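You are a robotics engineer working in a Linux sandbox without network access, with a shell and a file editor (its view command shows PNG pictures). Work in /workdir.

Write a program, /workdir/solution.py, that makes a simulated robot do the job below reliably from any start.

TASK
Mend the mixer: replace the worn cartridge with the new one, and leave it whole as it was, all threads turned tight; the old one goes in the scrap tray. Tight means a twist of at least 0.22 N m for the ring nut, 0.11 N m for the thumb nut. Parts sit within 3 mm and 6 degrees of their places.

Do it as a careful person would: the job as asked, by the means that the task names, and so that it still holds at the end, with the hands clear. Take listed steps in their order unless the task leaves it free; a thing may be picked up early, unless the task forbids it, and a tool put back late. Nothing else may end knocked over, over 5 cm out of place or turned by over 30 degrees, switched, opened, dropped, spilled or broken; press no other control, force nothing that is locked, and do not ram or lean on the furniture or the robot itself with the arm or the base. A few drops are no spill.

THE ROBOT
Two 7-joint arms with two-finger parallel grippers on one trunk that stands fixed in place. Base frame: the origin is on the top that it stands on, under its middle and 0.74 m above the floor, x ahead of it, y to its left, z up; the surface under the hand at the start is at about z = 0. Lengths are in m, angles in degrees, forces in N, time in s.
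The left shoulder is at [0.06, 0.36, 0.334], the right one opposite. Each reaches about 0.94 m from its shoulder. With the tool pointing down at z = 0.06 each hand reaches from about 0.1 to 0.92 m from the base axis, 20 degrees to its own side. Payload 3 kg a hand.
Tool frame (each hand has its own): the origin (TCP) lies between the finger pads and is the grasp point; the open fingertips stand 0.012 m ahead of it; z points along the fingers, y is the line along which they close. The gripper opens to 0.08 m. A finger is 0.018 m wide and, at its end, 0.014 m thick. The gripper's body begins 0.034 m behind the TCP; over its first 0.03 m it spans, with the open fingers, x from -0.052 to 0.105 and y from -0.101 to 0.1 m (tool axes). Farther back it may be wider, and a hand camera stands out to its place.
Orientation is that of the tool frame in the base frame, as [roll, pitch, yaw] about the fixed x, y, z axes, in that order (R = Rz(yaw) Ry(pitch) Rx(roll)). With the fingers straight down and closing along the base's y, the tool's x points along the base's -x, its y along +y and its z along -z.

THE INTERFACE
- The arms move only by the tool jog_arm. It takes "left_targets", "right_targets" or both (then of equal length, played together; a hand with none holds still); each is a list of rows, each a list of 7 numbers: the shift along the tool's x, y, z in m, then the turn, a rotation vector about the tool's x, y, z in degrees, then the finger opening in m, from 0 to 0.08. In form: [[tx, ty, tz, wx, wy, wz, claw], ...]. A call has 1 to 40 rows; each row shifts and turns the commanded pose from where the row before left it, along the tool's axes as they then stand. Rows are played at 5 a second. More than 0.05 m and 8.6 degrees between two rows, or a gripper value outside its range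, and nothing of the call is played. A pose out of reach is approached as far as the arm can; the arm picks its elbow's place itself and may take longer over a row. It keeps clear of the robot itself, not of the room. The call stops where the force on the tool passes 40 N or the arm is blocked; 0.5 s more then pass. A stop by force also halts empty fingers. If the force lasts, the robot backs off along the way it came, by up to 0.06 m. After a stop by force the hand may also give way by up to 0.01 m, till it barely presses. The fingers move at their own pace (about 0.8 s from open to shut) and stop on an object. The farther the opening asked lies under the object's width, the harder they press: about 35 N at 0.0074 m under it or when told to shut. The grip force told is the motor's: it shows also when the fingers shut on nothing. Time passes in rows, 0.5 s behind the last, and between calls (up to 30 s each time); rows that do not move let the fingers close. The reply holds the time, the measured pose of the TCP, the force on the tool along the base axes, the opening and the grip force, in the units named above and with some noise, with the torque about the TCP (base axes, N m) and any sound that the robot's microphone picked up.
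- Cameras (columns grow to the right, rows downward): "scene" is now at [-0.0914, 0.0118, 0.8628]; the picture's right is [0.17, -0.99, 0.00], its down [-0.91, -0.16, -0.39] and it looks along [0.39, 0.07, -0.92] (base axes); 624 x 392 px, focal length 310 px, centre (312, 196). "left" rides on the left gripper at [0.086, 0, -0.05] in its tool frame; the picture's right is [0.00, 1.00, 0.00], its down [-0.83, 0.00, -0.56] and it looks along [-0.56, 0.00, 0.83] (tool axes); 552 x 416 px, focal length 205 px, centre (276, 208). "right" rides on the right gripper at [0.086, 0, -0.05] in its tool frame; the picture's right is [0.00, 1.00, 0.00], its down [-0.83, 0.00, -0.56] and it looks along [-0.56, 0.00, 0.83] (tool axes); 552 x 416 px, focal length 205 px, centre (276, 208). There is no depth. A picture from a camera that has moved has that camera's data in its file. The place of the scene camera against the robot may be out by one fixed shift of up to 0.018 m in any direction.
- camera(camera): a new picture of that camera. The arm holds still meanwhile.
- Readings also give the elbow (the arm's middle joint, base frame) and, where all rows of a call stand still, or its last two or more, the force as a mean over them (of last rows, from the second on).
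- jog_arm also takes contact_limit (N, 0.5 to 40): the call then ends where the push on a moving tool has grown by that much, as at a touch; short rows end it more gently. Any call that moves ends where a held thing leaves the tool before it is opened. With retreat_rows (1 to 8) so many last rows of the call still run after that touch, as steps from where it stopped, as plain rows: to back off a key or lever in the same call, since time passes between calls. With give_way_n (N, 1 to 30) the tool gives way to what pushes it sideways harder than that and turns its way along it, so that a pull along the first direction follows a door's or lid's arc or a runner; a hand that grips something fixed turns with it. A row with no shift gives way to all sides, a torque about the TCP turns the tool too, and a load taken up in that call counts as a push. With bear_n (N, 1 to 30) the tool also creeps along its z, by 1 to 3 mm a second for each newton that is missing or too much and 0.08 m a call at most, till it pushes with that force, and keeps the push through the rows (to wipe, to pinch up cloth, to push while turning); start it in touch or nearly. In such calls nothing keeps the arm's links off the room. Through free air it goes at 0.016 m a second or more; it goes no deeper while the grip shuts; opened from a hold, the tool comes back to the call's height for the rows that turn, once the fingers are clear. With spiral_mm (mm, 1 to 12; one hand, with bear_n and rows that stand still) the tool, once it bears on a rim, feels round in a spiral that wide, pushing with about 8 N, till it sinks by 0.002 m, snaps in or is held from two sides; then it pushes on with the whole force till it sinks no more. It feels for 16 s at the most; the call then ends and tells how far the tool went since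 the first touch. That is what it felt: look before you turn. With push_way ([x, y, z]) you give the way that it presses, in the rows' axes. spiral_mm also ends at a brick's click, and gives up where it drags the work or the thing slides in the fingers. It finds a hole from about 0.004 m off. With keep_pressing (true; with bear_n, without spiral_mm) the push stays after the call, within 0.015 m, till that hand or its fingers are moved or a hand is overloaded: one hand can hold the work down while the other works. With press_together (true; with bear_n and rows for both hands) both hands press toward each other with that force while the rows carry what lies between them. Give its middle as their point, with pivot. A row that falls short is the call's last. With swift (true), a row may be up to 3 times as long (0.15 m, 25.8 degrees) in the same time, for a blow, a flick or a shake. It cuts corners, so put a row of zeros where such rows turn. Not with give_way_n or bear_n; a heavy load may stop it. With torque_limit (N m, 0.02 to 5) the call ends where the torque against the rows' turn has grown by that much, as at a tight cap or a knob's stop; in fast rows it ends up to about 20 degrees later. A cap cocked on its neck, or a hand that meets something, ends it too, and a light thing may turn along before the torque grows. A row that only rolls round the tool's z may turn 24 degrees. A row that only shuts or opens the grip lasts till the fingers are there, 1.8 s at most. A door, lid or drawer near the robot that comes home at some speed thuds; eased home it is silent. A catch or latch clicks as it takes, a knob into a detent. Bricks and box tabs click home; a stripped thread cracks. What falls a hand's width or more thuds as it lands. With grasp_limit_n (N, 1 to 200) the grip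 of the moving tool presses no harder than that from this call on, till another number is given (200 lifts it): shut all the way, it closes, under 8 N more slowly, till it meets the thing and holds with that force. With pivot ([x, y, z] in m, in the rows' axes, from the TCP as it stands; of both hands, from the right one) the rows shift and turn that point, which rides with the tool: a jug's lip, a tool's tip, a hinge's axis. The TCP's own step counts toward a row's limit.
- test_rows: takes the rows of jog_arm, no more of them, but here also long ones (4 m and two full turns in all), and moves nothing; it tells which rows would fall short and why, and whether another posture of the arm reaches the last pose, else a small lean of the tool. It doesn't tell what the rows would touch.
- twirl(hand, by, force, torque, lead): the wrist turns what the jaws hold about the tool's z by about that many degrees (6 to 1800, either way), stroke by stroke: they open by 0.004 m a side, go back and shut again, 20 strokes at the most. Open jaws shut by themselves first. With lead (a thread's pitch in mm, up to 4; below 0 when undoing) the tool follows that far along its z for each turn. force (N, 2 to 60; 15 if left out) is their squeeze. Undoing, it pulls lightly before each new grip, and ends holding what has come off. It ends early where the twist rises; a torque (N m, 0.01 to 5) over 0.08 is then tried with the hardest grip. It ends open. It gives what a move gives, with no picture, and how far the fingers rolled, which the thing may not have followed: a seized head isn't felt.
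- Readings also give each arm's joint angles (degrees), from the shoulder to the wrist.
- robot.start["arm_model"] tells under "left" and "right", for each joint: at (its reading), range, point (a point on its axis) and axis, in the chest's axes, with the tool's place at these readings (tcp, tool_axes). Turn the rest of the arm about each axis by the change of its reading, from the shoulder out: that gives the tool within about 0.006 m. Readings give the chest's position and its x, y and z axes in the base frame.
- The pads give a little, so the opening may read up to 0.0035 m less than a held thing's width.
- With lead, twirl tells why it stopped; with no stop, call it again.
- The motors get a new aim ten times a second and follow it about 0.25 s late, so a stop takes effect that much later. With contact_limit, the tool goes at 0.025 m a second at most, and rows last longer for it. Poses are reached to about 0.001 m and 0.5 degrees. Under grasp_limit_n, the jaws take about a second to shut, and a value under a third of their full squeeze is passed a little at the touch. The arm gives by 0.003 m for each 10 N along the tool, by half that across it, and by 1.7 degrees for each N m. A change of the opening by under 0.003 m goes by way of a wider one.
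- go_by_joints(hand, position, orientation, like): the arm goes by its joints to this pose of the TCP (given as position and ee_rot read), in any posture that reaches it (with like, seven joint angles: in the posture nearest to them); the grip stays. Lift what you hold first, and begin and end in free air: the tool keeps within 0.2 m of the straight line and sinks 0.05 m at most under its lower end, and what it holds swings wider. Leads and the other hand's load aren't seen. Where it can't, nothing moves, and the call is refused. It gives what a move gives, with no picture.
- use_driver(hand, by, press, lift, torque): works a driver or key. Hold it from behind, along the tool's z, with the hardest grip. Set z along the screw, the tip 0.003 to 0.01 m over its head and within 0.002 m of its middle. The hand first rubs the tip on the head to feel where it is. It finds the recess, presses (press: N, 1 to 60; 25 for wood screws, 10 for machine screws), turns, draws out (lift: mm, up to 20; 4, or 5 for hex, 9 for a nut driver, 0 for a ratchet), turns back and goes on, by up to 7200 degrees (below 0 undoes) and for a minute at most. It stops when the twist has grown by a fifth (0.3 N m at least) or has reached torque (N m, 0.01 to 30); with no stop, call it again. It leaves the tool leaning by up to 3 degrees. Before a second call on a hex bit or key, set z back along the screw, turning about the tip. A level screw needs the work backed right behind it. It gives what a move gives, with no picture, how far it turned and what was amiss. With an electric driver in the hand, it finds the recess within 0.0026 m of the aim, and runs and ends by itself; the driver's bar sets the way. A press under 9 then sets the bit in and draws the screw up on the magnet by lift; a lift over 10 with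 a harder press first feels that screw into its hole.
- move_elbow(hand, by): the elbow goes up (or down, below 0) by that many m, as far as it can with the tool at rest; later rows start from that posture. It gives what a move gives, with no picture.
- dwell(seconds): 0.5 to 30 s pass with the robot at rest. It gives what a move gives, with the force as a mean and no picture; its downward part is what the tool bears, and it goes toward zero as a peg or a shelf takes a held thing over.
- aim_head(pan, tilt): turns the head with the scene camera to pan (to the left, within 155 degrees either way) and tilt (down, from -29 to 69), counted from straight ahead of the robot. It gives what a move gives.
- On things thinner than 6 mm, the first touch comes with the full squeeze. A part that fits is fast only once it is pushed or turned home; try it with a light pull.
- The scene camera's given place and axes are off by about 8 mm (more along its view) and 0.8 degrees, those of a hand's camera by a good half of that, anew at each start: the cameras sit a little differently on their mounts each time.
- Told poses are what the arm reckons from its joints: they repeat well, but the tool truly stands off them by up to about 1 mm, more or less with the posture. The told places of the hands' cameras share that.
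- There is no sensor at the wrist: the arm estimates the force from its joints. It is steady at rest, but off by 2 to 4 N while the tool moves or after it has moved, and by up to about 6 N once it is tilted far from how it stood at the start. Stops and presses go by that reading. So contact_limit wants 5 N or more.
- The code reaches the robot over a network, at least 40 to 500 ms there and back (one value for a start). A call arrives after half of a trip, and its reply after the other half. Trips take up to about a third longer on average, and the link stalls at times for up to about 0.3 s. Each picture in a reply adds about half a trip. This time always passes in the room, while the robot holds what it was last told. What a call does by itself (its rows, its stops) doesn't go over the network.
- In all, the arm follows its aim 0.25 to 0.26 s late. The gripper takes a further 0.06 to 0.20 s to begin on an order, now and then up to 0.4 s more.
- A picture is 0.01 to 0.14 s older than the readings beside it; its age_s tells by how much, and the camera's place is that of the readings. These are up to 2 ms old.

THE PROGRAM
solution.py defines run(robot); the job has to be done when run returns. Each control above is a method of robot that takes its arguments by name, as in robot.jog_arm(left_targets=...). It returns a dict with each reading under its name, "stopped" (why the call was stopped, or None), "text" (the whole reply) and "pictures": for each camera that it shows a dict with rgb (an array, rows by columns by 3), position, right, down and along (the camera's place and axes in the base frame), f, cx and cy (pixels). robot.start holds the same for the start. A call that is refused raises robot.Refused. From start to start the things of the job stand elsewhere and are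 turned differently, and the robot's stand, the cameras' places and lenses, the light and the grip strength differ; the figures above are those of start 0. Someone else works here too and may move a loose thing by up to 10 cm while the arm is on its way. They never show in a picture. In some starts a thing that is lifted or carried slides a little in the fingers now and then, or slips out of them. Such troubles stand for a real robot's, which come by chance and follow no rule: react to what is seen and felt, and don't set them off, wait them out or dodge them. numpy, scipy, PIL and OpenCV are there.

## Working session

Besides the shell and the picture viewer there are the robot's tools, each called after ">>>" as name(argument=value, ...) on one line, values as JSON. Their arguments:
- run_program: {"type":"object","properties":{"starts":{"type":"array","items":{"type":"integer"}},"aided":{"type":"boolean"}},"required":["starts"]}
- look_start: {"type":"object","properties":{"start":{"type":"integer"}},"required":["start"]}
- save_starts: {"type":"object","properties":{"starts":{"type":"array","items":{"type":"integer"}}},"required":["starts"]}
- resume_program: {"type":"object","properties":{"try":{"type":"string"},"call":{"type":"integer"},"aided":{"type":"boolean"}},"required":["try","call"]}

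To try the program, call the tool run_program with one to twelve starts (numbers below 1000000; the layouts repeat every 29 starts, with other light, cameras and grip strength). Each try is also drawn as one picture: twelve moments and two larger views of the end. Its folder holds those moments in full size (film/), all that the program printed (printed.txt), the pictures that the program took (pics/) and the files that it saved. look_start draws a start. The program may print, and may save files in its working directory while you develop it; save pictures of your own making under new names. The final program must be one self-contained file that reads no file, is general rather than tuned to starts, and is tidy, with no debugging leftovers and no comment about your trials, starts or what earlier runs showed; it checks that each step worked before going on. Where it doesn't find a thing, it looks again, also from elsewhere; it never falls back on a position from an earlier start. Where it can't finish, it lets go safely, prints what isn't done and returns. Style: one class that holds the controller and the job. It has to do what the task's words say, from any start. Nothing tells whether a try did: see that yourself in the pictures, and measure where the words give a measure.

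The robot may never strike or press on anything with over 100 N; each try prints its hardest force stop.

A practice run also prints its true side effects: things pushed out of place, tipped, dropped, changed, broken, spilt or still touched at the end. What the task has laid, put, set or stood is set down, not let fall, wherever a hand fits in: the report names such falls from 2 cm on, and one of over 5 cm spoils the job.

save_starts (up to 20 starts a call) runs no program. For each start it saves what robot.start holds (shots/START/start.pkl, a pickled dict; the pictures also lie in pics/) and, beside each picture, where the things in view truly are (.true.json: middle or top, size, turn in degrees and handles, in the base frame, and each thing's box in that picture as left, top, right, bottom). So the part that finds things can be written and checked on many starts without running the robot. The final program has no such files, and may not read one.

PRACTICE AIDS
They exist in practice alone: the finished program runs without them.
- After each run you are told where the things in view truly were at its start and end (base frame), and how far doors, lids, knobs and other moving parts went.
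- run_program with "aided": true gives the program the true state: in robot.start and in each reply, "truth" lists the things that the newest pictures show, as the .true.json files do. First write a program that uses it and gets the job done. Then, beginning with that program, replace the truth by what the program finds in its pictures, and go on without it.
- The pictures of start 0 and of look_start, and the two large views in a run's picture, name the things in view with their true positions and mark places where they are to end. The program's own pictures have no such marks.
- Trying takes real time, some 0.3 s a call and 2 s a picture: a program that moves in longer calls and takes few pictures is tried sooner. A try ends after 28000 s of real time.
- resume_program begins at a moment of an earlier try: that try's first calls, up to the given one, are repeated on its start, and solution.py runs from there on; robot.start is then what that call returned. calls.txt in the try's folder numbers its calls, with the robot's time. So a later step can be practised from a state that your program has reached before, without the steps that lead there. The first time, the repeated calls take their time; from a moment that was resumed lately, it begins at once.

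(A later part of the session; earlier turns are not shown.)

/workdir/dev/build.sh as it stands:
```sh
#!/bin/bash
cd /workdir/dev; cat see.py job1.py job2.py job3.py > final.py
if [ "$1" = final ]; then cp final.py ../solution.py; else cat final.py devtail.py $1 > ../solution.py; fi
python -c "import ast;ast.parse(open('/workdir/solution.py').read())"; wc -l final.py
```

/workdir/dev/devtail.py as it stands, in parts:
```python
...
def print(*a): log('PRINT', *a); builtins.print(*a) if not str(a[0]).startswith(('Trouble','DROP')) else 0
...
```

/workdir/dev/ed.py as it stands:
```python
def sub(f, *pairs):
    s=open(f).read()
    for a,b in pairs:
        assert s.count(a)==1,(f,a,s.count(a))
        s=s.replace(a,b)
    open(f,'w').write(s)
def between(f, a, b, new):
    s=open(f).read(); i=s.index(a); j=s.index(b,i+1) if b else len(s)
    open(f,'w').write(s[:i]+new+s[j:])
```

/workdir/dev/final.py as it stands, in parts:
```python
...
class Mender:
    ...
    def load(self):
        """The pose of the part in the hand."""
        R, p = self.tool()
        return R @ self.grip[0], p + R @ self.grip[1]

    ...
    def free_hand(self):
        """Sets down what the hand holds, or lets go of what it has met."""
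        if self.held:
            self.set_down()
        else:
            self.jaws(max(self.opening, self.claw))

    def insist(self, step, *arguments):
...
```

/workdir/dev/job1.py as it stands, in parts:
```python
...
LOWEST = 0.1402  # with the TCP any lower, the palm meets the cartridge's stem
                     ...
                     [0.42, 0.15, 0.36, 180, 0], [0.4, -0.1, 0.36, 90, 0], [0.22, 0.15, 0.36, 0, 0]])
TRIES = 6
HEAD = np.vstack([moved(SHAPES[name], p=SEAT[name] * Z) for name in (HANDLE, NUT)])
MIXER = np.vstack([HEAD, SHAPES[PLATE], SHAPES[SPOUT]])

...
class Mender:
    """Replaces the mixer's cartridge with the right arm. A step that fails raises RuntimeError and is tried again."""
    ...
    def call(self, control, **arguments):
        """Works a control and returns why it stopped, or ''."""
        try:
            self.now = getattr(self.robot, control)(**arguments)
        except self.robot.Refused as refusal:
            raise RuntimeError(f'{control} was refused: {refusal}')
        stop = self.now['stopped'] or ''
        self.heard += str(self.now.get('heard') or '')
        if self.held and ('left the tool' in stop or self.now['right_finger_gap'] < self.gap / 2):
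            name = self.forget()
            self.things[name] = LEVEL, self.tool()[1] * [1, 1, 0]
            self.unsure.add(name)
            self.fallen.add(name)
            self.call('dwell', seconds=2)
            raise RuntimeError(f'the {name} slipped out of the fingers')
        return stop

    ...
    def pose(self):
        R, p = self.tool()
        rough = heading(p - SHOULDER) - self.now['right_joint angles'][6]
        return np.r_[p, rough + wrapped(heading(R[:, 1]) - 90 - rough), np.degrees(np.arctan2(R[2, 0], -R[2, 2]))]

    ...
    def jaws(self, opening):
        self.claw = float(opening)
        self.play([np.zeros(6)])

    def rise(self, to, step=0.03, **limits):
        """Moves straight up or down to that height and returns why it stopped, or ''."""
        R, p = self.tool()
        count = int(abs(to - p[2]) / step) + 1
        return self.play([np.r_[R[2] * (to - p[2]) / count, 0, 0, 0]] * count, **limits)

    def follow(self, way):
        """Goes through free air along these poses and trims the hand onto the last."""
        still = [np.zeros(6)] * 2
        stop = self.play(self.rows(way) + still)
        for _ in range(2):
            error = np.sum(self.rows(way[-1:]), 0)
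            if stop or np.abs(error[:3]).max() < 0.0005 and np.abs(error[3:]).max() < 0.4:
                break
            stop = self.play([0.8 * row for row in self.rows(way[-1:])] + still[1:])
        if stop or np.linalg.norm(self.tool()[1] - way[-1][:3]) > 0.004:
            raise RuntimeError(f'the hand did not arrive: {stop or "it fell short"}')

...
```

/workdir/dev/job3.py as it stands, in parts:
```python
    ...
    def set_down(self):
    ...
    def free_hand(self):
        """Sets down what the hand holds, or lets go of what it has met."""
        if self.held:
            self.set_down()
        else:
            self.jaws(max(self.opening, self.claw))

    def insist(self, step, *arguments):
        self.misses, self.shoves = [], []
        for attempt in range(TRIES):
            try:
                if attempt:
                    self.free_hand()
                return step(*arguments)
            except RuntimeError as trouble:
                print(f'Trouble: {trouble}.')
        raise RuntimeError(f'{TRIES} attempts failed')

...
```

>>> resume_program(try="058_start122", call=235, aided=true)

```text
start 122: the program ran to its end; ended at 720 s after 1 calls; force stops 0; side effects: mx nut is still touched; picture: runs/061_start122/film.png
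truly, at the start (base frame, m): new cartridge middle [0.285, 0.158, 0.04], turned -177.0 degrees; dome cover middle [0.372, 0.08, 0.123], turned -90.0 degrees; mixer handle middle [0.339, 0.08, 0.156], turned -90.0 degrees; thumb nut middle [0.372, 0.08, 0.174], turned -90.0 degrees; scrap top [0.251, -0.168, 0.004], turned -99.0 degrees; leaflet middle [0.645, 0.169, 0.133], turned -93.0 degrees
truly, at the end (base frame, m): new cartridge middle [0.372, 0.08, 0.134], turned 95.0 degrees; ring nut middle [0.372, 0.08, 0.121], turned -170.0 degrees; dome cover middle [0.419, -0.416, 0.018], turned -83.0 degrees; mixer handle middle [0.477, -0.3, 0.013], turned -89.0 degrees; thumb nut middle [0.479, -0.149, 0.009], turned -58.0 degrees; worn cartridge middle [0.271, -0.154, 0.044], turned -89.0 degrees; scrap top [0.251, -0.168, 0.004], turned -99.0 degrees; leaflet middle [0.645, 0.169, 0.133], turned -93.0 degrees; scrap tray middle [0.251, -0.168, 0.014], turned -99.0 degrees
time_s: 719.0
right_position: [0.3723, 0.0798, 0.1422]
right_ee_rot: [-179.5, -0.2, 74.6]
right_force: [-1.2, 0.0, -0.3]
right_ft_torque: [-0.09, 0.02, 0.06]
right_finger_gap: 0.039
right_gripper_force: 38.8
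right_joint angles: [-52.6, -55.0, 102.7, 124.3, 65.5, 62.1, 118.7]
right_elbow: [-0.04, -0.097, 0.5002]
right joints allow a turn about the tool's z of: [0.0, -360.0]
NOW new cartridge [0.372, 0.08, 0.134] 0 95.0
NOW ring nut [0.372, 0.08, 0.121] 0 -170.0
NOW dome cover [0.419, -0.416, 0.018] 0 -83.0
NOW mixer handle [0.477, -0.3, 0.013] 0 -89.0
NOW thumb nut [0.479, -0.149, 0.009] 0 -58.0
NOW worn cartridge [0.271, -0.154, 0.044] 0 -89.0
NOW scrap None None -99.0
NOW leaflet [0.645, 0.169, 0.133] 0 -93.0
NOW scrap tray [0.251, -0.168, 0.014] 0 -99.0
```

>>> resume_program(try="058_start122", call=399, aided=true)

```text
start 122: the program ran to its end; ended at 1122 s after 1 calls; force stops 1, the hardest at 44 N; side effects: none; picture: runs/062_start122/film.png
truly, at the start (base frame, m): new cartridge middle [0.285, 0.158, 0.04], turned -177.0 degrees; dome cover middle [0.372, 0.08, 0.123], turned -90.0 degrees; mixer handle middle [0.339, 0.08, 0.156], turned -90.0 degrees; thumb nut middle [0.372, 0.08, 0.174], turned -90.0 degrees; scrap top [0.251, -0.168, 0.004], turned -99.0 degrees; leaflet middle [0.645, 0.169, 0.133], turned -93.0 degrees
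truly, at the end (base frame, m): new cartridge middle [0.372, 0.08, 0.134], turned 98.0 degrees; ring nut middle [0.372, 0.08, 0.121], turned -180.0 degrees; dome cover middle [0.419, -0.416, 0.018], turned -83.0 degrees; mixer handle middle [0.477, -0.3, 0.013], turned -89.0 degrees; thumb nut middle [0.479, -0.149, 0.009], turned -58.0 degrees; worn cartridge middle [0.271, -0.154, 0.044], turned -89.0 degrees; scrap top [0.251, -0.168, 0.004], turned -99.0 degrees; leaflet middle [0.645, 0.169, 0.133], turned -93.0 degrees; scrap tray middle [0.251, -0.168, 0.014], turned -99.0 degrees
time_s: 1121.0
right_position: [0.3744, 0.0778, 0.2236]
right_ee_rot: [-180.0, -0.2, -90.5]
right_force: [0.0, 0.0, -0.3]
right_mean force: [-0.27, 0.05, -0.23]
right_ft_torque: [0.11, -0.07, 0.18]
right_finger_gap: 0.0618
right_gripper_force: 0.1
right_joint angles: [-66.5, -13.1, 119.8, 127.1, 15.4, 47.5, -46.0]
right_elbow: [0.0809, -0.229, 0.632]
right joints allow a turn about the tool's z of: [190.0, -170.0]
stops so far: 1, the hardest at 44 N
NOW new cartridge [0.372, 0.08, 0.134] 0 98.0
NOW ring nut [0.372, 0.08, 0.121] 0 -180.0
NOW dome cover [0.419, -0.416, 0.018] 0 -83.0
NOW mixer handle [0.477, -0.3, 0.013] 0 -89.0
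NOW thumb nut [0.479, -0.149, 0.009] 0 -58.0
NOW worn cartridge [0.271, -0.154, 0.044] 0 -89.0
NOW leaflet [0.645, 0.169, 0.133] 0 -93.0
NOW scrap tray [0.251, -0.168, 0.014] 0 -99.0
```

```bash
cd /workdir; sed -n 384,404p runs/058_start122/calls.txt | tr '\n' '|'; for k in 433 437 440; do python -c "
import json;d=json.load(open('runs/058_start122/pics/${k}_right.json'));print({k:v for k,v in d.items() if k in ('position','along','time_s')})"; done
```

```text
384 1094.6 s jog_arm|385 1096.8 s jog_arm|386 1098.2 s jog_arm|387 1098.7 s test_rows|388 1103.1 s jog_arm|389 1104.5 s jog_arm|390 1105.8 s jog_arm|391 1106.3 s camera|392 1107.7 s test_rows|393 1110.3 s jog_arm|394 1111.7 s jog_arm|395 1112.1 s camera|396 1113.3 s test_rows|397 1118.3 s jog_arm|398 1118.7 s camera|399 1121.0 s jog_arm|400 1121.5 s test_rows|401 1125.5 s jog_arm|402 1126.8 s jog_arm|403 1128.8 s jog_arm|404 1130.2 s jog_arm|{'position': [0.2016, 0.181, 0.2376], 'along': [0.6946, -0.4144, -0.588]}
{'position': [0.3009, 0.1214, 0.2692], 'along': [0.482, -0.2848, -0.8287]}
{'position': [0.3741, -0.0086, 0.2741], 'along': [0.0014, 0.5592, -0.8291]}
```

```bash
cd /workdir; sed -n 368,390p runs/058_start122/calls.txt | tr '\n' '|'; grep -n "follow(" dev/final.py
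```

```text
368 1073.0 s jog_arm|369 1074.2 s jog_arm|370 1075.4 s jog_arm|371 1076.5 s jog_arm|372 1078.6 s jog_arm|373 1087.6 s jog_arm|374 1089.0 s jog_arm|375 1089.5 s test_rows|376 1090.0 s test_rows|377 1090.5 s test_rows|378 1091.0 s test_rows|379 1091.5 s test_rows|380 1092.0 s test_rows|381 1092.4 s test_rows|382 1092.9 s test_rows|383 1093.4 s test_rows|384 1094.6 s jog_arm|385 1096.8 s jog_arm|386 1098.2 s jog_arm|387 1098.7 s test_rows|388 1103.1 s jog_arm|389 1104.5 s jog_arm|390 1105.8 s jog_arm|483:    def follow(self, way):
574:                    self.follow(way)
795:            self.follow(list(np.linspace(self.pose(), stand, 4)[1:]))
853:            self.follow([pose])
996:        self.follow([raised(pose, short)])
1076:        self.follow([raised(pose, 0.045)])
1098:        self.follow([raised(pose, 0.008)])
1104:            self.follow([np.r_[pose[:3], self.pose()[3:]]])
1125:            self.follow([pose + [0, 0, 0, wrapped(self.yaw - heading(R[:, 0])), 0]])
1146:        self.follow([above])
1151:            self.follow([above])
1167:            self.follow([start])
```

>>> resume_program(try="058_start122", call=384, aided=true)

```text
start 122: the program ran to its end; ended at 1096 s after 1 calls; force stops 0; side effects: none; picture: runs/063_start122/film.png
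truly, at the start (base frame, m): new cartridge middle [0.285, 0.158, 0.04], turned -177.0 degrees; dome cover middle [0.372, 0.08, 0.123], turned -90.0 degrees; mixer handle middle [0.339, 0.08, 0.156], turned -90.0 degrees; thumb nut middle [0.372, 0.08, 0.174], turned -90.0 degrees; scrap top [0.251, -0.168, 0.004], turned -99.0 degrees; leaflet middle [0.645, 0.169, 0.133], turned -93.0 degrees
truly, at the end (base frame, m): new cartridge middle [0.372, 0.08, 0.134], turned 95.0 degrees; ring nut middle [0.372, 0.08, 0.121], turned -179.0 degrees; dome cover middle [0.419, -0.416, 0.018], turned -83.0 degrees; mixer handle middle [0.477, -0.3, 0.013], turned -89.0 degrees; thumb nut middle [0.479, -0.149, 0.009], turned -58.0 degrees; worn cartridge middle [0.271, -0.154, 0.044], turned -89.0 degrees; scrap top [0.251, -0.168, 0.004], turned -99.0 degrees; leaflet middle [0.645, 0.169, 0.133], turned -93.0 degrees; scrap tray middle [0.251, -0.168, 0.014], turned -99.0 degrees
time_s: 1094.6
right_position: [0.3723, 0.0799, 0.1466]
right_ee_rot: [-179.3, -0.3, 74.6]
right_force: [0.7, 0.0, -0.9]
right_ft_torque: [0.04, 0.08, 0.0]
right_finger_gap: 0.0624
right_gripper_force: 0.0
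right_joint angles: [-52.1, -55.5, 101.7, 124.3, 65.9, 63.2, 118.4]
right_elbow: [-0.042, -0.097, 0.4992]
right hand out of reach, approached as far as the arm can: row 1 (row 1: the arm would meet the robot's body; short by 0.023 m and 0.0 degrees)
right joints allow a turn about the tool's z of: [0.0, -360.0]
NOW new cartridge [0.372, 0.08, 0.134] 0 95.0
NOW ring nut [0.372, 0.08, 0.121] 0 -179.0
NOW dome cover [0.419, -0.416, 0.018] 0 -83.0
NOW mixer handle [0.477, -0.3, 0.013] 0 -89.0
NOW thumb nut [0.479, -0.149, 0.009] 0 -58.0
NOW worn cartridge [0.271, -0.154, 0.044] 0 -89.0
NOW scrap None None -99.0
NOW leaflet [0.645, 0.169, 0.133] 0 -93.0
NOW scrap tray [0.251, -0.168, 0.014] 0 -99.0
```

```bash
cd /workdir/dev; python - <<'E'
from ed import sub
def where(a):
    fs=[f for f in ('see.py','job1.py','job2.py','job3.py') if a in open(f).read()]; assert len(fs)==1,(a,fs); return fs[0]
def s(a,b): sub(where(a),(a,b))
s("""        stop = self.now['stopped'] or ''
""","""        stop = self.now['stopped'] or ('it fell short' if 'out of reach' in self.now['text'] else '')
""")
s("""{stop or "it fell short"}""","""{stop or "it is off its aim"}""")
s("""            self.follow([start])
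""","""            self.follow([(self.pose() + start) / 2, start])  # the way back can be more than half a turn
""")
s("""        \"\"\"Sets down what the hand holds, or lets go of what it has met.\"\"\"
        if self.held:
            self.set_down()
        else:
            self.jaws(max(self.opening, self.claw))
""","""        \"\"\"Lets go of what the hand has met or sets down what it holds, and gives the elbow room.\"\"\"
        if not self.held:
            self.jaws(max(self.opening, self.claw))
        self.call('move_elbow', hand='right', by=0.15)
        if self.held:
            self.set_down()
""")
s("""TRIES = 6
""","""TRIES = 6
TROUBLES = (RuntimeError, LookupError, ValueError, cv2.error)  # a fit to an odd picture can fail in its numbers, too
""")
for f in ('job2.py','job3.py'):
    t=open(f).read(); print(f,t.count('except RuntimeError')); open(f,'w').write(t.replace('except RuntimeError','except TROUBLES'))
E
grep -n "except" job*.py see.py; cat > x5.py <<'E'

def run(robot):
    j = Mender(robot); j.claw = 0.062
    def say(tag, r=''): builtins.print(tag, r, j.now['time_s'], j.pose(), j.now['right_elbow'], j.now['right_joint angles'], j.now['right_force'])
    say('start'); say('rise', j.rise(0.2))
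    for k in range(3):
        say('elbow', j.call('move_elbow', hand='right', by=0.15)); builtins.print([l for l in j.now['text'].split('\n') if 'elbow' in l and not l.startswith(('left', 'right_'))])
    start = np.r_[0.372, 0.08, LOWEST, 99.7, 0]
    j.follow([(j.pose() + start) / 2, start]); say('back')
    say('rise', j.rise(0.25))
E
./build.sh x5.py
```

```text
job2.py 0
job3.py 3
job1.py:175:        except self.robot.Refused as refusal:
job1.py:242:        except self.robot.Refused:
job3.py:457:            except TROUBLES as trouble:
job3.py:474:        except TROUBLES as trouble:
job3.py:490:        except TROUBLES as trouble:
1309 final.py
```

>>> resume_program(try="058_start122", call=384)

```text
start 122: the program ran to its end; ended at 1111 s after 8 calls; force stops 0; side effects: none; picture: runs/064_start122/film.png
truly, at the start (base frame, m): new cartridge middle [0.285, 0.158, 0.04], turned -177.0 degrees; dome cover middle [0.372, 0.08, 0.123], turned -90.0 degrees; mixer handle middle [0.339, 0.08, 0.156], turned -90.0 degrees; thumb nut middle [0.372, 0.08, 0.174], turned -90.0 degrees; scrap top [0.251, -0.168, 0.004], turned -99.0 degrees; leaflet middle [0.645, 0.169, 0.133], turned -93.0 degrees
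truly, at the end (base frame, m): new cartridge middle [0.372, 0.08, 0.134], turned 95.0 degrees; ring nut middle [0.372, 0.08, 0.121], turned -179.0 degrees; dome cover middle [0.419, -0.416, 0.018], turned -83.0 degrees; mixer handle middle [0.477, -0.3, 0.013], turned -89.0 degrees; thumb nut middle [0.479, -0.149, 0.009], turned -58.0 degrees; worn cartridge middle [0.271, -0.154, 0.044], turned -89.0 degrees; scrap top [0.251, -0.168, 0.004], turned -99.0 degrees; leaflet middle [0.645, 0.169, 0.133], turned -93.0 degrees; scrap tray middle [0.251, -0.168, 0.014], turned -99.0 degrees
start  1094.6 [   0.3723    0.0799    0.1466 -105.3963    0.3   ] [-0.042, -0.097, 0.4992] [-52.1, -55.5, 101.7, 124.3, 65.9, 63.2, 118.4] [0.7, 0.0, -0.9]
rise it fell short 1095.8 [   0.3725    0.0797    0.1466 -105.3963    0.3   ] [-0.042, -0.097, 0.4992] [-52.2, -55.5, 101.8, 124.2, 65.8, 63.2, 118.4] [0.1, -0.6, -0.7]
elbow it fell short 1097.0 [   0.3725    0.0797    0.1466 -105.3963    0.3   ] [-0.042, -0.097, 0.4992] [-52.2, -55.5, 101.8, 124.2, 65.8, 63.3, 118.4] [0.6, -1.0, -0.6]
[]
elbow it fell short 1098.3 [   0.3725    0.0797    0.1466 -105.3963    0.3   ] [-0.042, -0.097, 0.4992] [-52.2, -55.5, 101.8, 124.2, 65.8, 63.3, 118.4] [0.6, -0.8, -0.5]
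[]
elbow it fell short 1099.6 [   0.3725    0.0797    0.1466 -105.3963    0.3   ] [-0.042, -0.097, 0.4992] [-52.2, -55.5, 101.8, 124.2, 65.8, 63.2, 118.4] [0.5, -0.7, -0.4]
[]
back  1108.9 [ 0.3715  0.0798  0.1403 99.9    -0.    ] [0.0581, -0.1599, 0.5919] [-69.8, -27.7, 125.0, 127.7, 35.4, 41.2, -69.5] [-0.1, 0.0, -0.1]
rise  1110.7 [ 0.3714  0.0794  0.2503 99.9    -0.1   ] [0.0668, -0.236, 0.636] [-54.1, -13.4, 107.0, 125.9, 16.6, 51.2, -57.1] [0.2, -0.6, -1.5]
```

```bash
cd /workdir/dev && ls && grep -n "free_hand" -A14 job*.py | sed -n 1,120p
```

```text
b2.py
bak
base.py
build.sh
cal.pkl
cal0.py
cal_new.pkl
cal_old.pkl
cases.pkl
crops.py
data.py
devtail.py
ed.py
exam.log
exam.pkl
exam_0.5.pkl
exam_0.pkl
final.py
g1.py
geo.py
geo2.py
geo3.py
job1.py
job2.py
job3.py
ov.py
p1.py
p2.py
plan.pkl
ref.pkl
rep.sh
res.py
see.py
show.py
syn.pkl
t_cal.py
t_cal2.py
t_cand.py
t_cases.py
t_drop.py
t_exam.py
t_exam2.py
t_hand.py
t_hand2.py
t_leaf.py
t_mix.py
t_mix2.py
t_one.py
t_park.py
t_part.py
t_plan.py
t_rest.py
t_rev.py
t_seat.py
t_sheet.py
t_sur.py
t_sur2.py
t_syn.py
t_syn2.py
t_tmp.py
t_tmp2.py
tr.sh
tr2.sh
v1.py
vis.py
x1.py
x2.py
x3.py
x4.py
x5.py
job3.py:442:    def free_hand(self):
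job3.py-443-        """Lets go of what the hand has met or sets down what it holds, and gives the elbow room."""
job3.py-444-        if not self.held:
job3.py-445-            self.jaws(max(self.opening, self.claw))
job3.py-446-        self.call('move_elbow', hand='right', by=0.15)
job3.py-447-        if self.held:
job3.py-448-            self.set_down()
job3.py-449-
job3.py-450-    def insist(self, step, *arguments):
job3.py-451-        self.misses, self.shoves = [], []
job3.py-452-        for attempt in range(TRIES):
job3.py-453-            try:
job3.py-454-                if attempt:
job3.py:455:                    self.free_hand()
job3.py-456-                return step(*arguments)
job3.py-457-            except TROUBLES as trouble:
job3.py-458-                print(f'Trouble: {trouble}.')
job3.py-459-        raise RuntimeError(f'{TRIES} attempts failed')
job3.py-460-
job3.py-461-    def stow_left_arm(self):
job3.py-462-        aside = [0.36, 0.56, 0.52]
job3.py-463-        self.call('go_by_joints', hand='left', position=aside, orientation=[180, 0, 180],
job3.py-464-                  like=[0, -30, -35, 125, -20, 85, -25])
job3.py-465-        if apart(self.now['left_position'], aside) > 0.05:
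job3.py-466-            raise RuntimeError('the left arm did not get out of the way')
job3.py-467-
job3.py-468-    def withdraw(self):
job3.py-469-        """Leaves the hand empty and well above the work."""
--
job3.py:471:            self.free_hand()
job3.py-472-            if self.axis is not None:
job3.py-473-                self.travel(self.over_mixer(0.34, self.yaw))
job3.py-474-        except TROUBLES as trouble:
job3.py-475-            print(f'Trouble: {trouble}.')
job3.py-476-            if self.held:
job3.py-477-                self.forget()
job3.py-478-                self.rise(0, 0.005, contact_limit=6)
job3.py-479-            self.jaws(self.opening)
job3.py-480-            self.rise(0.34)
job3.py-481-
job3.py-482-    def run(self):
job3.py-483-        steps = [('clear the left arm', self.stow_left_arm), ('find the things', self.survey),
job3.py-484-                 *self.exchange([NUT, HANDLE, DOME, RING, WORN], [NEW, RING, DOME, HANDLE, NUT]),
job3.py-485-                 ('check the handle', self.review, True), ('leave the worn cartridge in the tray', self.scrap)]
```

```bash
cd /workdir/dev && cat build.sh && cat ed.py && cat rep.sh
```

```text
#!/bin/bash
cd /workdir/dev; cat see.py job1.py job2.py job3.py > final.py
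if [ "$1" = final ]; then cp final.py ../solution.py; else cat final.py devtail.py $1 > ../solution.py; fi
python -c "import ast;ast.parse(open('/workdir/solution.py').read())"; wc -l final.py
def sub(f, *pairs):
    s=open(f).read()
    for a,b in pairs:
        assert s.count(a)==1,(f,a,s.count(a))
        s=s.replace(a,b)
    open(f,'w').write(s)
def between(f, a, b, new):
    s=open(f).read(); i=s.index(a); j=s.index(b,i+1) if b else len(s)
    open(f,'w').write(s[:i]+new+s[j:])
#!/bin/bash
# short report of a run
for d in /workdir/runs/$1_*; do echo "== $(basename $d): $(grep -h '^PRINT' $d/log.txt | sed 's/PRINT //' | cut -c1-150 | tr '\n' '|')"; done
```

```bash
cd /workdir/dev && python - <<'E'
from ed import sub
sub('job3.py',('''        """Lets go of what the hand has met or sets down what it holds, and gives the elbow room."""
        if not self.held:
            self.jaws(max(self.opening, self.claw))
        self.call('move_elbow', hand='right', by=0.15)
        if self.held:
            self.set_down()
''','''        """Sets down what the hand holds, or lets go of what it has met."""
        if self.held:
            self.set_down()
        else:
            self.jaws(max(self.opening, self.claw))
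'''))
E
./build.sh final; awk 'length>120' final.py; cat see.py
```

```text
1308 final.py
"""Mends the mixer: takes it apart, swaps the cartridge, and builds it up again.

Things are found by fitting models of their shapes to the pictures of the right hand's camera.
"""
import itertools

import cv2
import numpy as np
from scipy.optimize import least_squares
from scipy.spatial import cKDTree
from scipy.spatial.transform import Rotation

X, Y, Z = LEVEL = np.eye(3)

# A shape is an array of small pieces: point, tangent, the normals of the faces on both sides, kind.
# A piece is an edge (SMOOTH shows only against the background, SHARP always) or a patch of paint.
HIDDEN, SMOOTH, SHARP, HOLE, PLAIN, DARK, RED, BLUE, BRASS, RUST, WHITE, DULL, CHROME = range(-1, 12)
PAINTS = {  # bounds on log brightness, log red/green and log blue/green, less the picture's median
    DARK: ([-9, -0.15, -0.15], [-0.3, 0.12, 0.15]),
    RED: ([-9, 0.4, -0.25], [9, 9, 9]),
    BLUE: ([-9, -9, 0.12], [9, -0.02, 9]),
    BRASS: ([-9, 0.05, -9], [9, 9, -0.38]),
    RUST: ([-9, 0.07, -0.45], [9, 0.6, -0.1]),
    WHITE: ([0.1, -0.15, -0.2], [9, 0.15, 0.15]),
    DULL: ([-9, -9, -9], [0.2, 9, 9]),
    CHROME: ([-0.9, -0.15, -0.25], [9, 0.45, 0.15]),
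}


def unit(vectors):
    return vectors / (np.linalg.norm(vectors, axis=-1, keepdims=True) + 1e-12)


def lattice(*steps):
    return np.array(list(itertools.product(*steps)))


def spin(axis, degrees):
    return Rotation.from_rotvec(np.multiply(axis, degrees), degrees=True).as_matrix()


def solid(profile, aspect=1.0, power=2, n=32, pitch=4):
    """The shape that a profile sweeps; its rows are (radius, height, edge, paint above) in mm."""
    rows = [profile[0]]
    for a, b in zip(profile, profile[1:]):
        k = int(np.hypot(b[0] - a[0], b[1] - a[1]) / pitch) + 1
        rows += [(*q, HIDDEN, a[3]) for q in np.linspace(a[:2], b[:2], k + 1)[1:-1]] + [b]
    r, z, edge, paint = np.array(rows, float).T
    t = np.arange(n) * 2 * np.pi / n
    outline = np.c_[np.cos(t), np.sin(t)]
    outline *= [1, aspect] / np.linalg.norm(outline, power, axis=1)[:, None]
    v = np.dstack([r[:, None, None] * outline, np.tile(z[:, None], n)]) / 1000
    w = np.roll(v, -1, 1)
    face = unit(np.cross(w[1:] - v[:-1], v[1:] - w[:-1]))
    groups = [((v + w)[1:-1] / 2, (w - v)[1:-1], face[:-1], face[1:], edge[1:-1]),
              ((v[1:] + v[:-1]) / 2, v[1:] - v[:-1], face, np.roll(face, 1, 1),
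               np.where(np.diff(z) > 0, SMOOTH, HIDDEN)),
              (((v + w)[1:] + (v + w)[:-1]) / 4, 0 * face, face, face, paint[:-1])]
    return np.vstack([np.dstack([*g[:4], np.tile(g[4][:, None], n)])[g[4] != HIDDEN].reshape(-1, 13) for g in groups])


def moved(shape, R=LEVEL, p=(0, 0, 0)):
    out = np.c_[(shape[:, :12].reshape(-1, 3) @ R.T).reshape(-1, 12), shape[:, 12]]
    out[:, :3] += p
    return out


def cartridge(body, plastic):
    return solid([(0, 0, HIDDEN, plastic), (12.3, 0, SHARP, plastic), (12.3, 5.4, SHARP, body),
                  (12.3, 32.1, SHARP, body), (9.3, 32.1, HIDDEN, plastic), (9.3, 40.8, SHARP, PLAIN),
                  (3.7, 40.8, HIDDEN, BRASS), (3.7, 68.6, SMOOTH, BRASS), (2.8, 78.6, SMOOTH, PLAIN),
                  (0, 78.6, HIDDEN, PLAIN)], n=24)


def blade(width, thickness, length, height, slope):
    """The lever or the spout: a flat bar that rises along -x."""
    r = thickness / 2
    bar = solid([(r, 19, HIDDEN, CHROME), (0.93 * r, 0.88 * length, SMOOTH, CHROME), (0.55 * r, length, SMOOTH, PLAIN),
                 (0, length, HIDDEN, PLAIN)], width / thickness, 3, n=24)
    return moved(bar, spin(Y, slope - 90), height / 1000 * Z)


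def dot(y, paint):
    return moved(solid([(4, 22.1, HIDDEN, PLAIN), (2.9, 22.1, HOLE, paint), (0, 22.1, HIDDEN, PLAIN)], n=12), p=y * Y)


NUT, HANDLE, DOME, RING = 'thumb nut', 'handle', 'dome cover', 'ring nut'
WORN, NEW, TRAY, LEAFLET = 'worn cartridge', 'new cartridge', 'scrap tray', 'leaflet'
PLATE, BODY, SPOUT = 'plate', 'body', 'spout'
SHAPES = {
    NUT: solid([(0, 0, HIDDEN, BRASS), (3.8, 0, HOLE, DARK), (12, 0, SMOOTH, DARK), (12.3, 12.1, SMOOTH, DARK),
                (10.3, 16.2, SMOOTH, DARK), (0, 16.2, HIDDEN, PLAIN)]),
    HANDLE: np.vstack([
        solid([(0, 0, HIDDEN, PLAIN), (4.2, 0, SHARP, CHROME), (20, 0, SHARP, CHROME), (20, 17.5, SMOOTH, CHROME),
               (19.5, 22.1, SMOOTH, CHROME), (4.2, 22.1, SHARP, PLAIN), (0, 22.1, HIDDEN, PLAIN)]),
        dot(0.0152, RED), dot(-0.0152, BLUE), blade(24.9, 12.2, 88, 13.6, 5)]),
    DOME: solid([(0, 1.2, HIDDEN, PLAIN), (21.2, 1.2, HOLE, CHROME), (24.2, 0, SHARP, CHROME),
                 (23.7, 27.3, SMOOTH, CHROME), (22.1, 31, SMOOTH, CHROME), (14.8, 34.7, SMOOTH, CHROME),
                 (10.6, 35.2, HOLE, PLAIN), (0, 35.2, HIDDEN, PLAIN)]),
    RING: solid([(0, 1.2, HIDDEN, PLAIN), (16.4, 1.2, HOLE, BRASS), (20.2, 0, SHARP, BRASS),
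                 (20.3, 23.7, SMOOTH, BRASS), (19.9, 24.2, SHARP, BRASS), (9.5, 24.2, HOLE, PLAIN),
                 (0, 24.2, HIDDEN, PLAIN)]),
    WORN: cartridge(RUST, RUST),
    NEW: cartridge(BLUE, PLAIN),
    PLATE: solid([(0, 0, HIDDEN, PLAIN), (54.6, 0, SMOOTH, PLAIN), (54.6, 12.3, SHARP, PLAIN),
                  (0, 12.3, HIDDEN, PLAIN)], 1.28, 60, n=96),
    BODY: solid([(27, 12, HIDDEN, PLAIN), (23, 22, HIDDEN, PLAIN), (23, 105, HIDDEN, PLAIN), (16, 105, HIDDEN, PLAIN),
                 (16, 117, HIDDEN, PLAIN), (0, 117, HIDDEN, PLAIN)]),
    SPOUT: blade(32, 12, 123, 70.3, 8),
    TRAY: solid([(0, 0, HIDDEN, PLAIN), (61, 0, SMOOTH, RED), (64.3, 28.5, SMOOTH, RED), (60, 28.5, HIDDEN, RED),
                 (58, 4, HIDDEN, RED), (0, 4, HIDDEN, PLAIN)], 1.155, 16, n=64, pitch=12),
    LEAFLET: np.vstack([  # the sloping page, and a strip of bare table before it
        moved(solid([(0, 0, HIDDEN, PLAIN), (151, 0, SMOOTH, PLAIN), (151, 1, SHARP, WHITE), (0, 1, HIDDEN, PLAIN)],
                    1.39, 60, n=128, pitch=20), spin(Y, -62.3), [-0.0225, 0, 0.136]),
        moved(solid([(12, 1, HIDDEN, DULL), (0, 1, HIDDEN, PLAIN)], 16, 60, n=128, pitch=1.6), p=-0.125 * X)]),
}


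def analyse(picture):
    """The picture with its maps: direction and strength of edges (sharp and blurred), and each paint."""
    rgb = picture['rgb'].astype(np.float32)
    root = cv2.GaussianBlur(2 * np.sqrt(rgb / np.median(rgb) + 0.02), (0, 0), 0.8)
    gx, gy = (cv2.Sobel(root, -1, *d, scale=1 / 8) for d in ((1, 0), (0, 1)))
    xx, yy, xy = (gx * gx).mean(2), (gy * gy).mean(2), (gx * gy).mean(2)
    edges = np.dstack([xx - yy, 2 * xy]) / (cv2.dilate(xx + yy, np.ones((3, 3))) + 0.02 ** 2)[..., None]
    log = np.log(cv2.GaussianBlur(rgb, (0, 0), 0.7) + 10)
    colour = np.dstack([log.mean(2), log[..., 0] - log[..., 1], log[..., 2] - log[..., 1]])
    colour -= np.median(colour[::4, ::4], (0, 1))
    paints = {paint: np.clip(np.minimum(colour - low, high - colour).min(2) / 0.1 + 0.5, 0, 1).astype(np.float32)
              for paint, (low, high) in PAINTS.items()}
    paints[CHROME] = np.maximum(paints[CHROME], paints[RED] / 2)  # it mirrors the tray
    return {'edges': edges, 'blurred': cv2.GaussianBlur(edges, (0, 0), 1.5), 'paints': paints,
            'eye': np.array(picture['position']), 'axes': np.array([picture[k] for k in ('right', 'down', 'along')]).T,
            'f': picture['f'], 'centre': np.array([picture['cx'], picture['cy']])}


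def remounted(view, mount):
    """The view with its camera shifted, turned and zoomed by the seven numbers of mount."""
    return {**view, 'eye': view['eye'] + view['axes'] @ mount[:3], 'f': view['f'] * (1 + mount[6]),
            'axes': view['axes'] @ Rotation.from_rotvec(mount[3:6]).as_matrix()}


def project(view, points):
    q = (points - view['eye']) @ view['axes']
    return q[..., :2] / np.maximum(q[..., 2:], 0.005) * view['f'] + view['centre']


def shows(view, point, share=0.9):
    """Whether the point lies within that share of the picture."""
    return np.abs(project(view, point) / view['centre'] - 1).max() < share


def sample(image, pixels):
    return cv2.remap(image, pixels.astype(np.float32), None, cv2.INTER_LINEAR)


def facing(view, shape, R, p):
    """The edges and the patches of a shape that show from the camera, turned by R."""
    ray = unit((view['eye'] - p) @ R - shape[:, :3])
    a, b = (np.einsum('ij,ij->i', shape[:, i:i + 3], ray) for i in (6, 9))
    kind = shape[:, 12]
    edges = np.where(kind == HOLE, a > 0.25, (a * b < 0) | (a > 0) & (kind == SHARP))
    return moved(shape[edges], R), moved(shape[(a > 0) & (kind > PLAIN)], R)


def edge_fit(view, edges, places, layer='edges', sectors=6):
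    """How well the picture's edges run along the shape's on all its sides, for each place."""
    if not len(edges):
        return np.zeros(len(places))
    a, b = (project(view, places.mean(0) + edges[:, :3] + half * edges[:, 3:6]) for half in (-0.5, 0.5))
    tx, ty = unit(b - a).T
    m = sample(view[layer], project(view, places[:, None] + edges[:, :3]))
    along = np.maximum(m[..., 0] * (ty * ty - tx * tx) - m[..., 1] * 2 * tx * ty, -0.1)
    weight = np.linalg.norm(b - a, axis=1) * np.where(edges[:, 12] == HOLE, 2, 1) + 1e-9
    order = np.argsort(np.arctan2(*(a - a.mean(0)).T))
    share = weight[order] * sectors / weight.sum()
    members = (np.cumsum(share) - share / 2).astype(int)[:, None] == np.arange(sectors)
    sides = along[:, order] @ (members * share[:, None])
    return np.sqrt(np.maximum(sides, 0) + 0.02).mean(1) ** 2 - 0.02


def paint_fit(view, patches, places):
    """The share of the shape's patches that show their paint, for each place; no main paint may be missing."""
    patches = patches[::len(patches) // 40 + 1 | 1]
    pixels = project(view, places[:, None] + patches[:, :3])
    hits = [sample(view['paints'][paint], pixels[:, patches[:, 12] == paint]) for paint in np.unique(patches[:, 12])]
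    if not hits:
        return np.ones(len(places))
    return np.min([np.hstack(hits).mean(1)] + [5 * hit.mean(1) for hit in hits if hit.shape[1] > len(patches) / 4], 0)


def refine(views, shape, R, p, span, shifts=(X, Y), turns=(), swing=5):
    """The best pose within span along the shifts and some swing degrees round the turns: (score, R, p)."""
    middle = shape[:, :3].mean(0)
    pixel = min(np.linalg.norm(p + R @ middle - view['eye']) / view['f'] for view in views)
    count = int(np.clip(span / pixel, 3, 30))
    for _ in range(7):
        steps = np.linspace(-span, span, 2 * count + 1)
        grid = lattice(*[steps] * len(shifts)) @ np.array(shifts)
        turned = [R] + [spin(axis, angle) @ R for axis in turns for angle in (-swing, swing)]
        poses = [(T, p + (R - T) @ middle) for T in turned]
        fits = [sum(edge_fit(view, facing(view, shape, T, q)[0], q + grid) for view in views) for T, q in poses]
        best = int(np.argmax([fit.max() for fit in fits]))
        R, p = poses[best][0], poses[best][1] + grid[fits[best].argmax()]
        span, count, swing = 0.6 * min(span, 3.3 * pixel), 2, 0.6 * swing
    paint = np.mean([paint_fit(view, facing(view, shape, R, p)[1], p[None]) for view in views])
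    return fits[best].max() / len(views) * paint, R, p


def masked(view, solids, outlines):
    """The view with the edges of known things dimmed: all within the hull of solids, the hull alone of outlines."""
    dimmed = np.zeros(view['edges'].shape[:2], np.uint8)
    for number, cloud in enumerate(solids + outlines):
        cloud = cloud[(cloud - view['eye']) @ view['axes'][:, 2] > 0.02]
        if len(cloud):
            hull = cv2.convexHull(project(view, cloud).round().astype(np.int32))
            cv2.polylines(dimmed, [hull], True, 1, 5)
            if number < len(solids):
                cv2.fillConvexPoly(dimmed, hull, 1)
    edges = view['edges'] / (1 + dimmed[..., None])
    return {**view, 'edges': edges, 'blurred': cv2.GaussianBlur(edges, (0, 0), 1.5)}


def sweep(view, shape, R, places):
    """The best of the places for the shape turned by R: (rough score, R, p)."""
    edges, patches = facing(view, shape, R, places[len(places) // 2])
    paint = paint_fit(view, patches, places)
    likely = paint > 0.3
    if not likely.any():
        return 0, R, places[0]
    fit = edge_fit(view, edges[::len(edges) // 100 + 1], places[likely], 'blurred') * paint[likely]
    return fit.max(), R, places[likely][fit.argmax()]


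def ranked(hits):
    return sorted(hits, key=lambda hit: -hit[0])


def search(view, shape, rests, centre, reach, floor, keep=8, tile=0.08):
    """Poses of the shape within reach of centre, turned like one of rests and lying on floor(places): best first."""
    found = []
    count = int(np.ceil(2 * reach / tile))
    half = reach / count
    clouds = [shape[:, :3] @ R.T for R in rests]
    feet = [cloud[cloud[:, 2] < cloud[:, 2].min() + 0.0005].mean(0) for cloud in clouds]
    for shift in itertools.product(np.linspace(half - reach, reach - half, count), repeat=2):
        middle = np.r_[centre[:2] + shift, 0]
        middle[2] = np.nan_to_num(floor(middle[None])[0])
        step = 2.5 * np.linalg.norm(middle - view['eye']) / view['f']
        steps = np.linspace(-half, half, int(2 * half / step) + 2)
        grid = middle * [1, 1, 0] + lattice(steps, steps, [0])
        grid = grid[np.isfinite(floor(grid))]
        for R, cloud, foot in zip(rests, clouds, feet) if len(grid) and shows(view, middle, 1.25) else ():
            places = grid - cloud.mean(0)
            places[:, 2] = np.nan_to_num(floor(places + foot)) - foot[2]
            found.append((*sweep(view, shape, R, places), step))
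    return ranked(refine([view], shape, R, p, step, turns=[Z] * (len(rests) > 2))
                  for score, R, p, step in ranked(found)[:keep] if score > 0)
```

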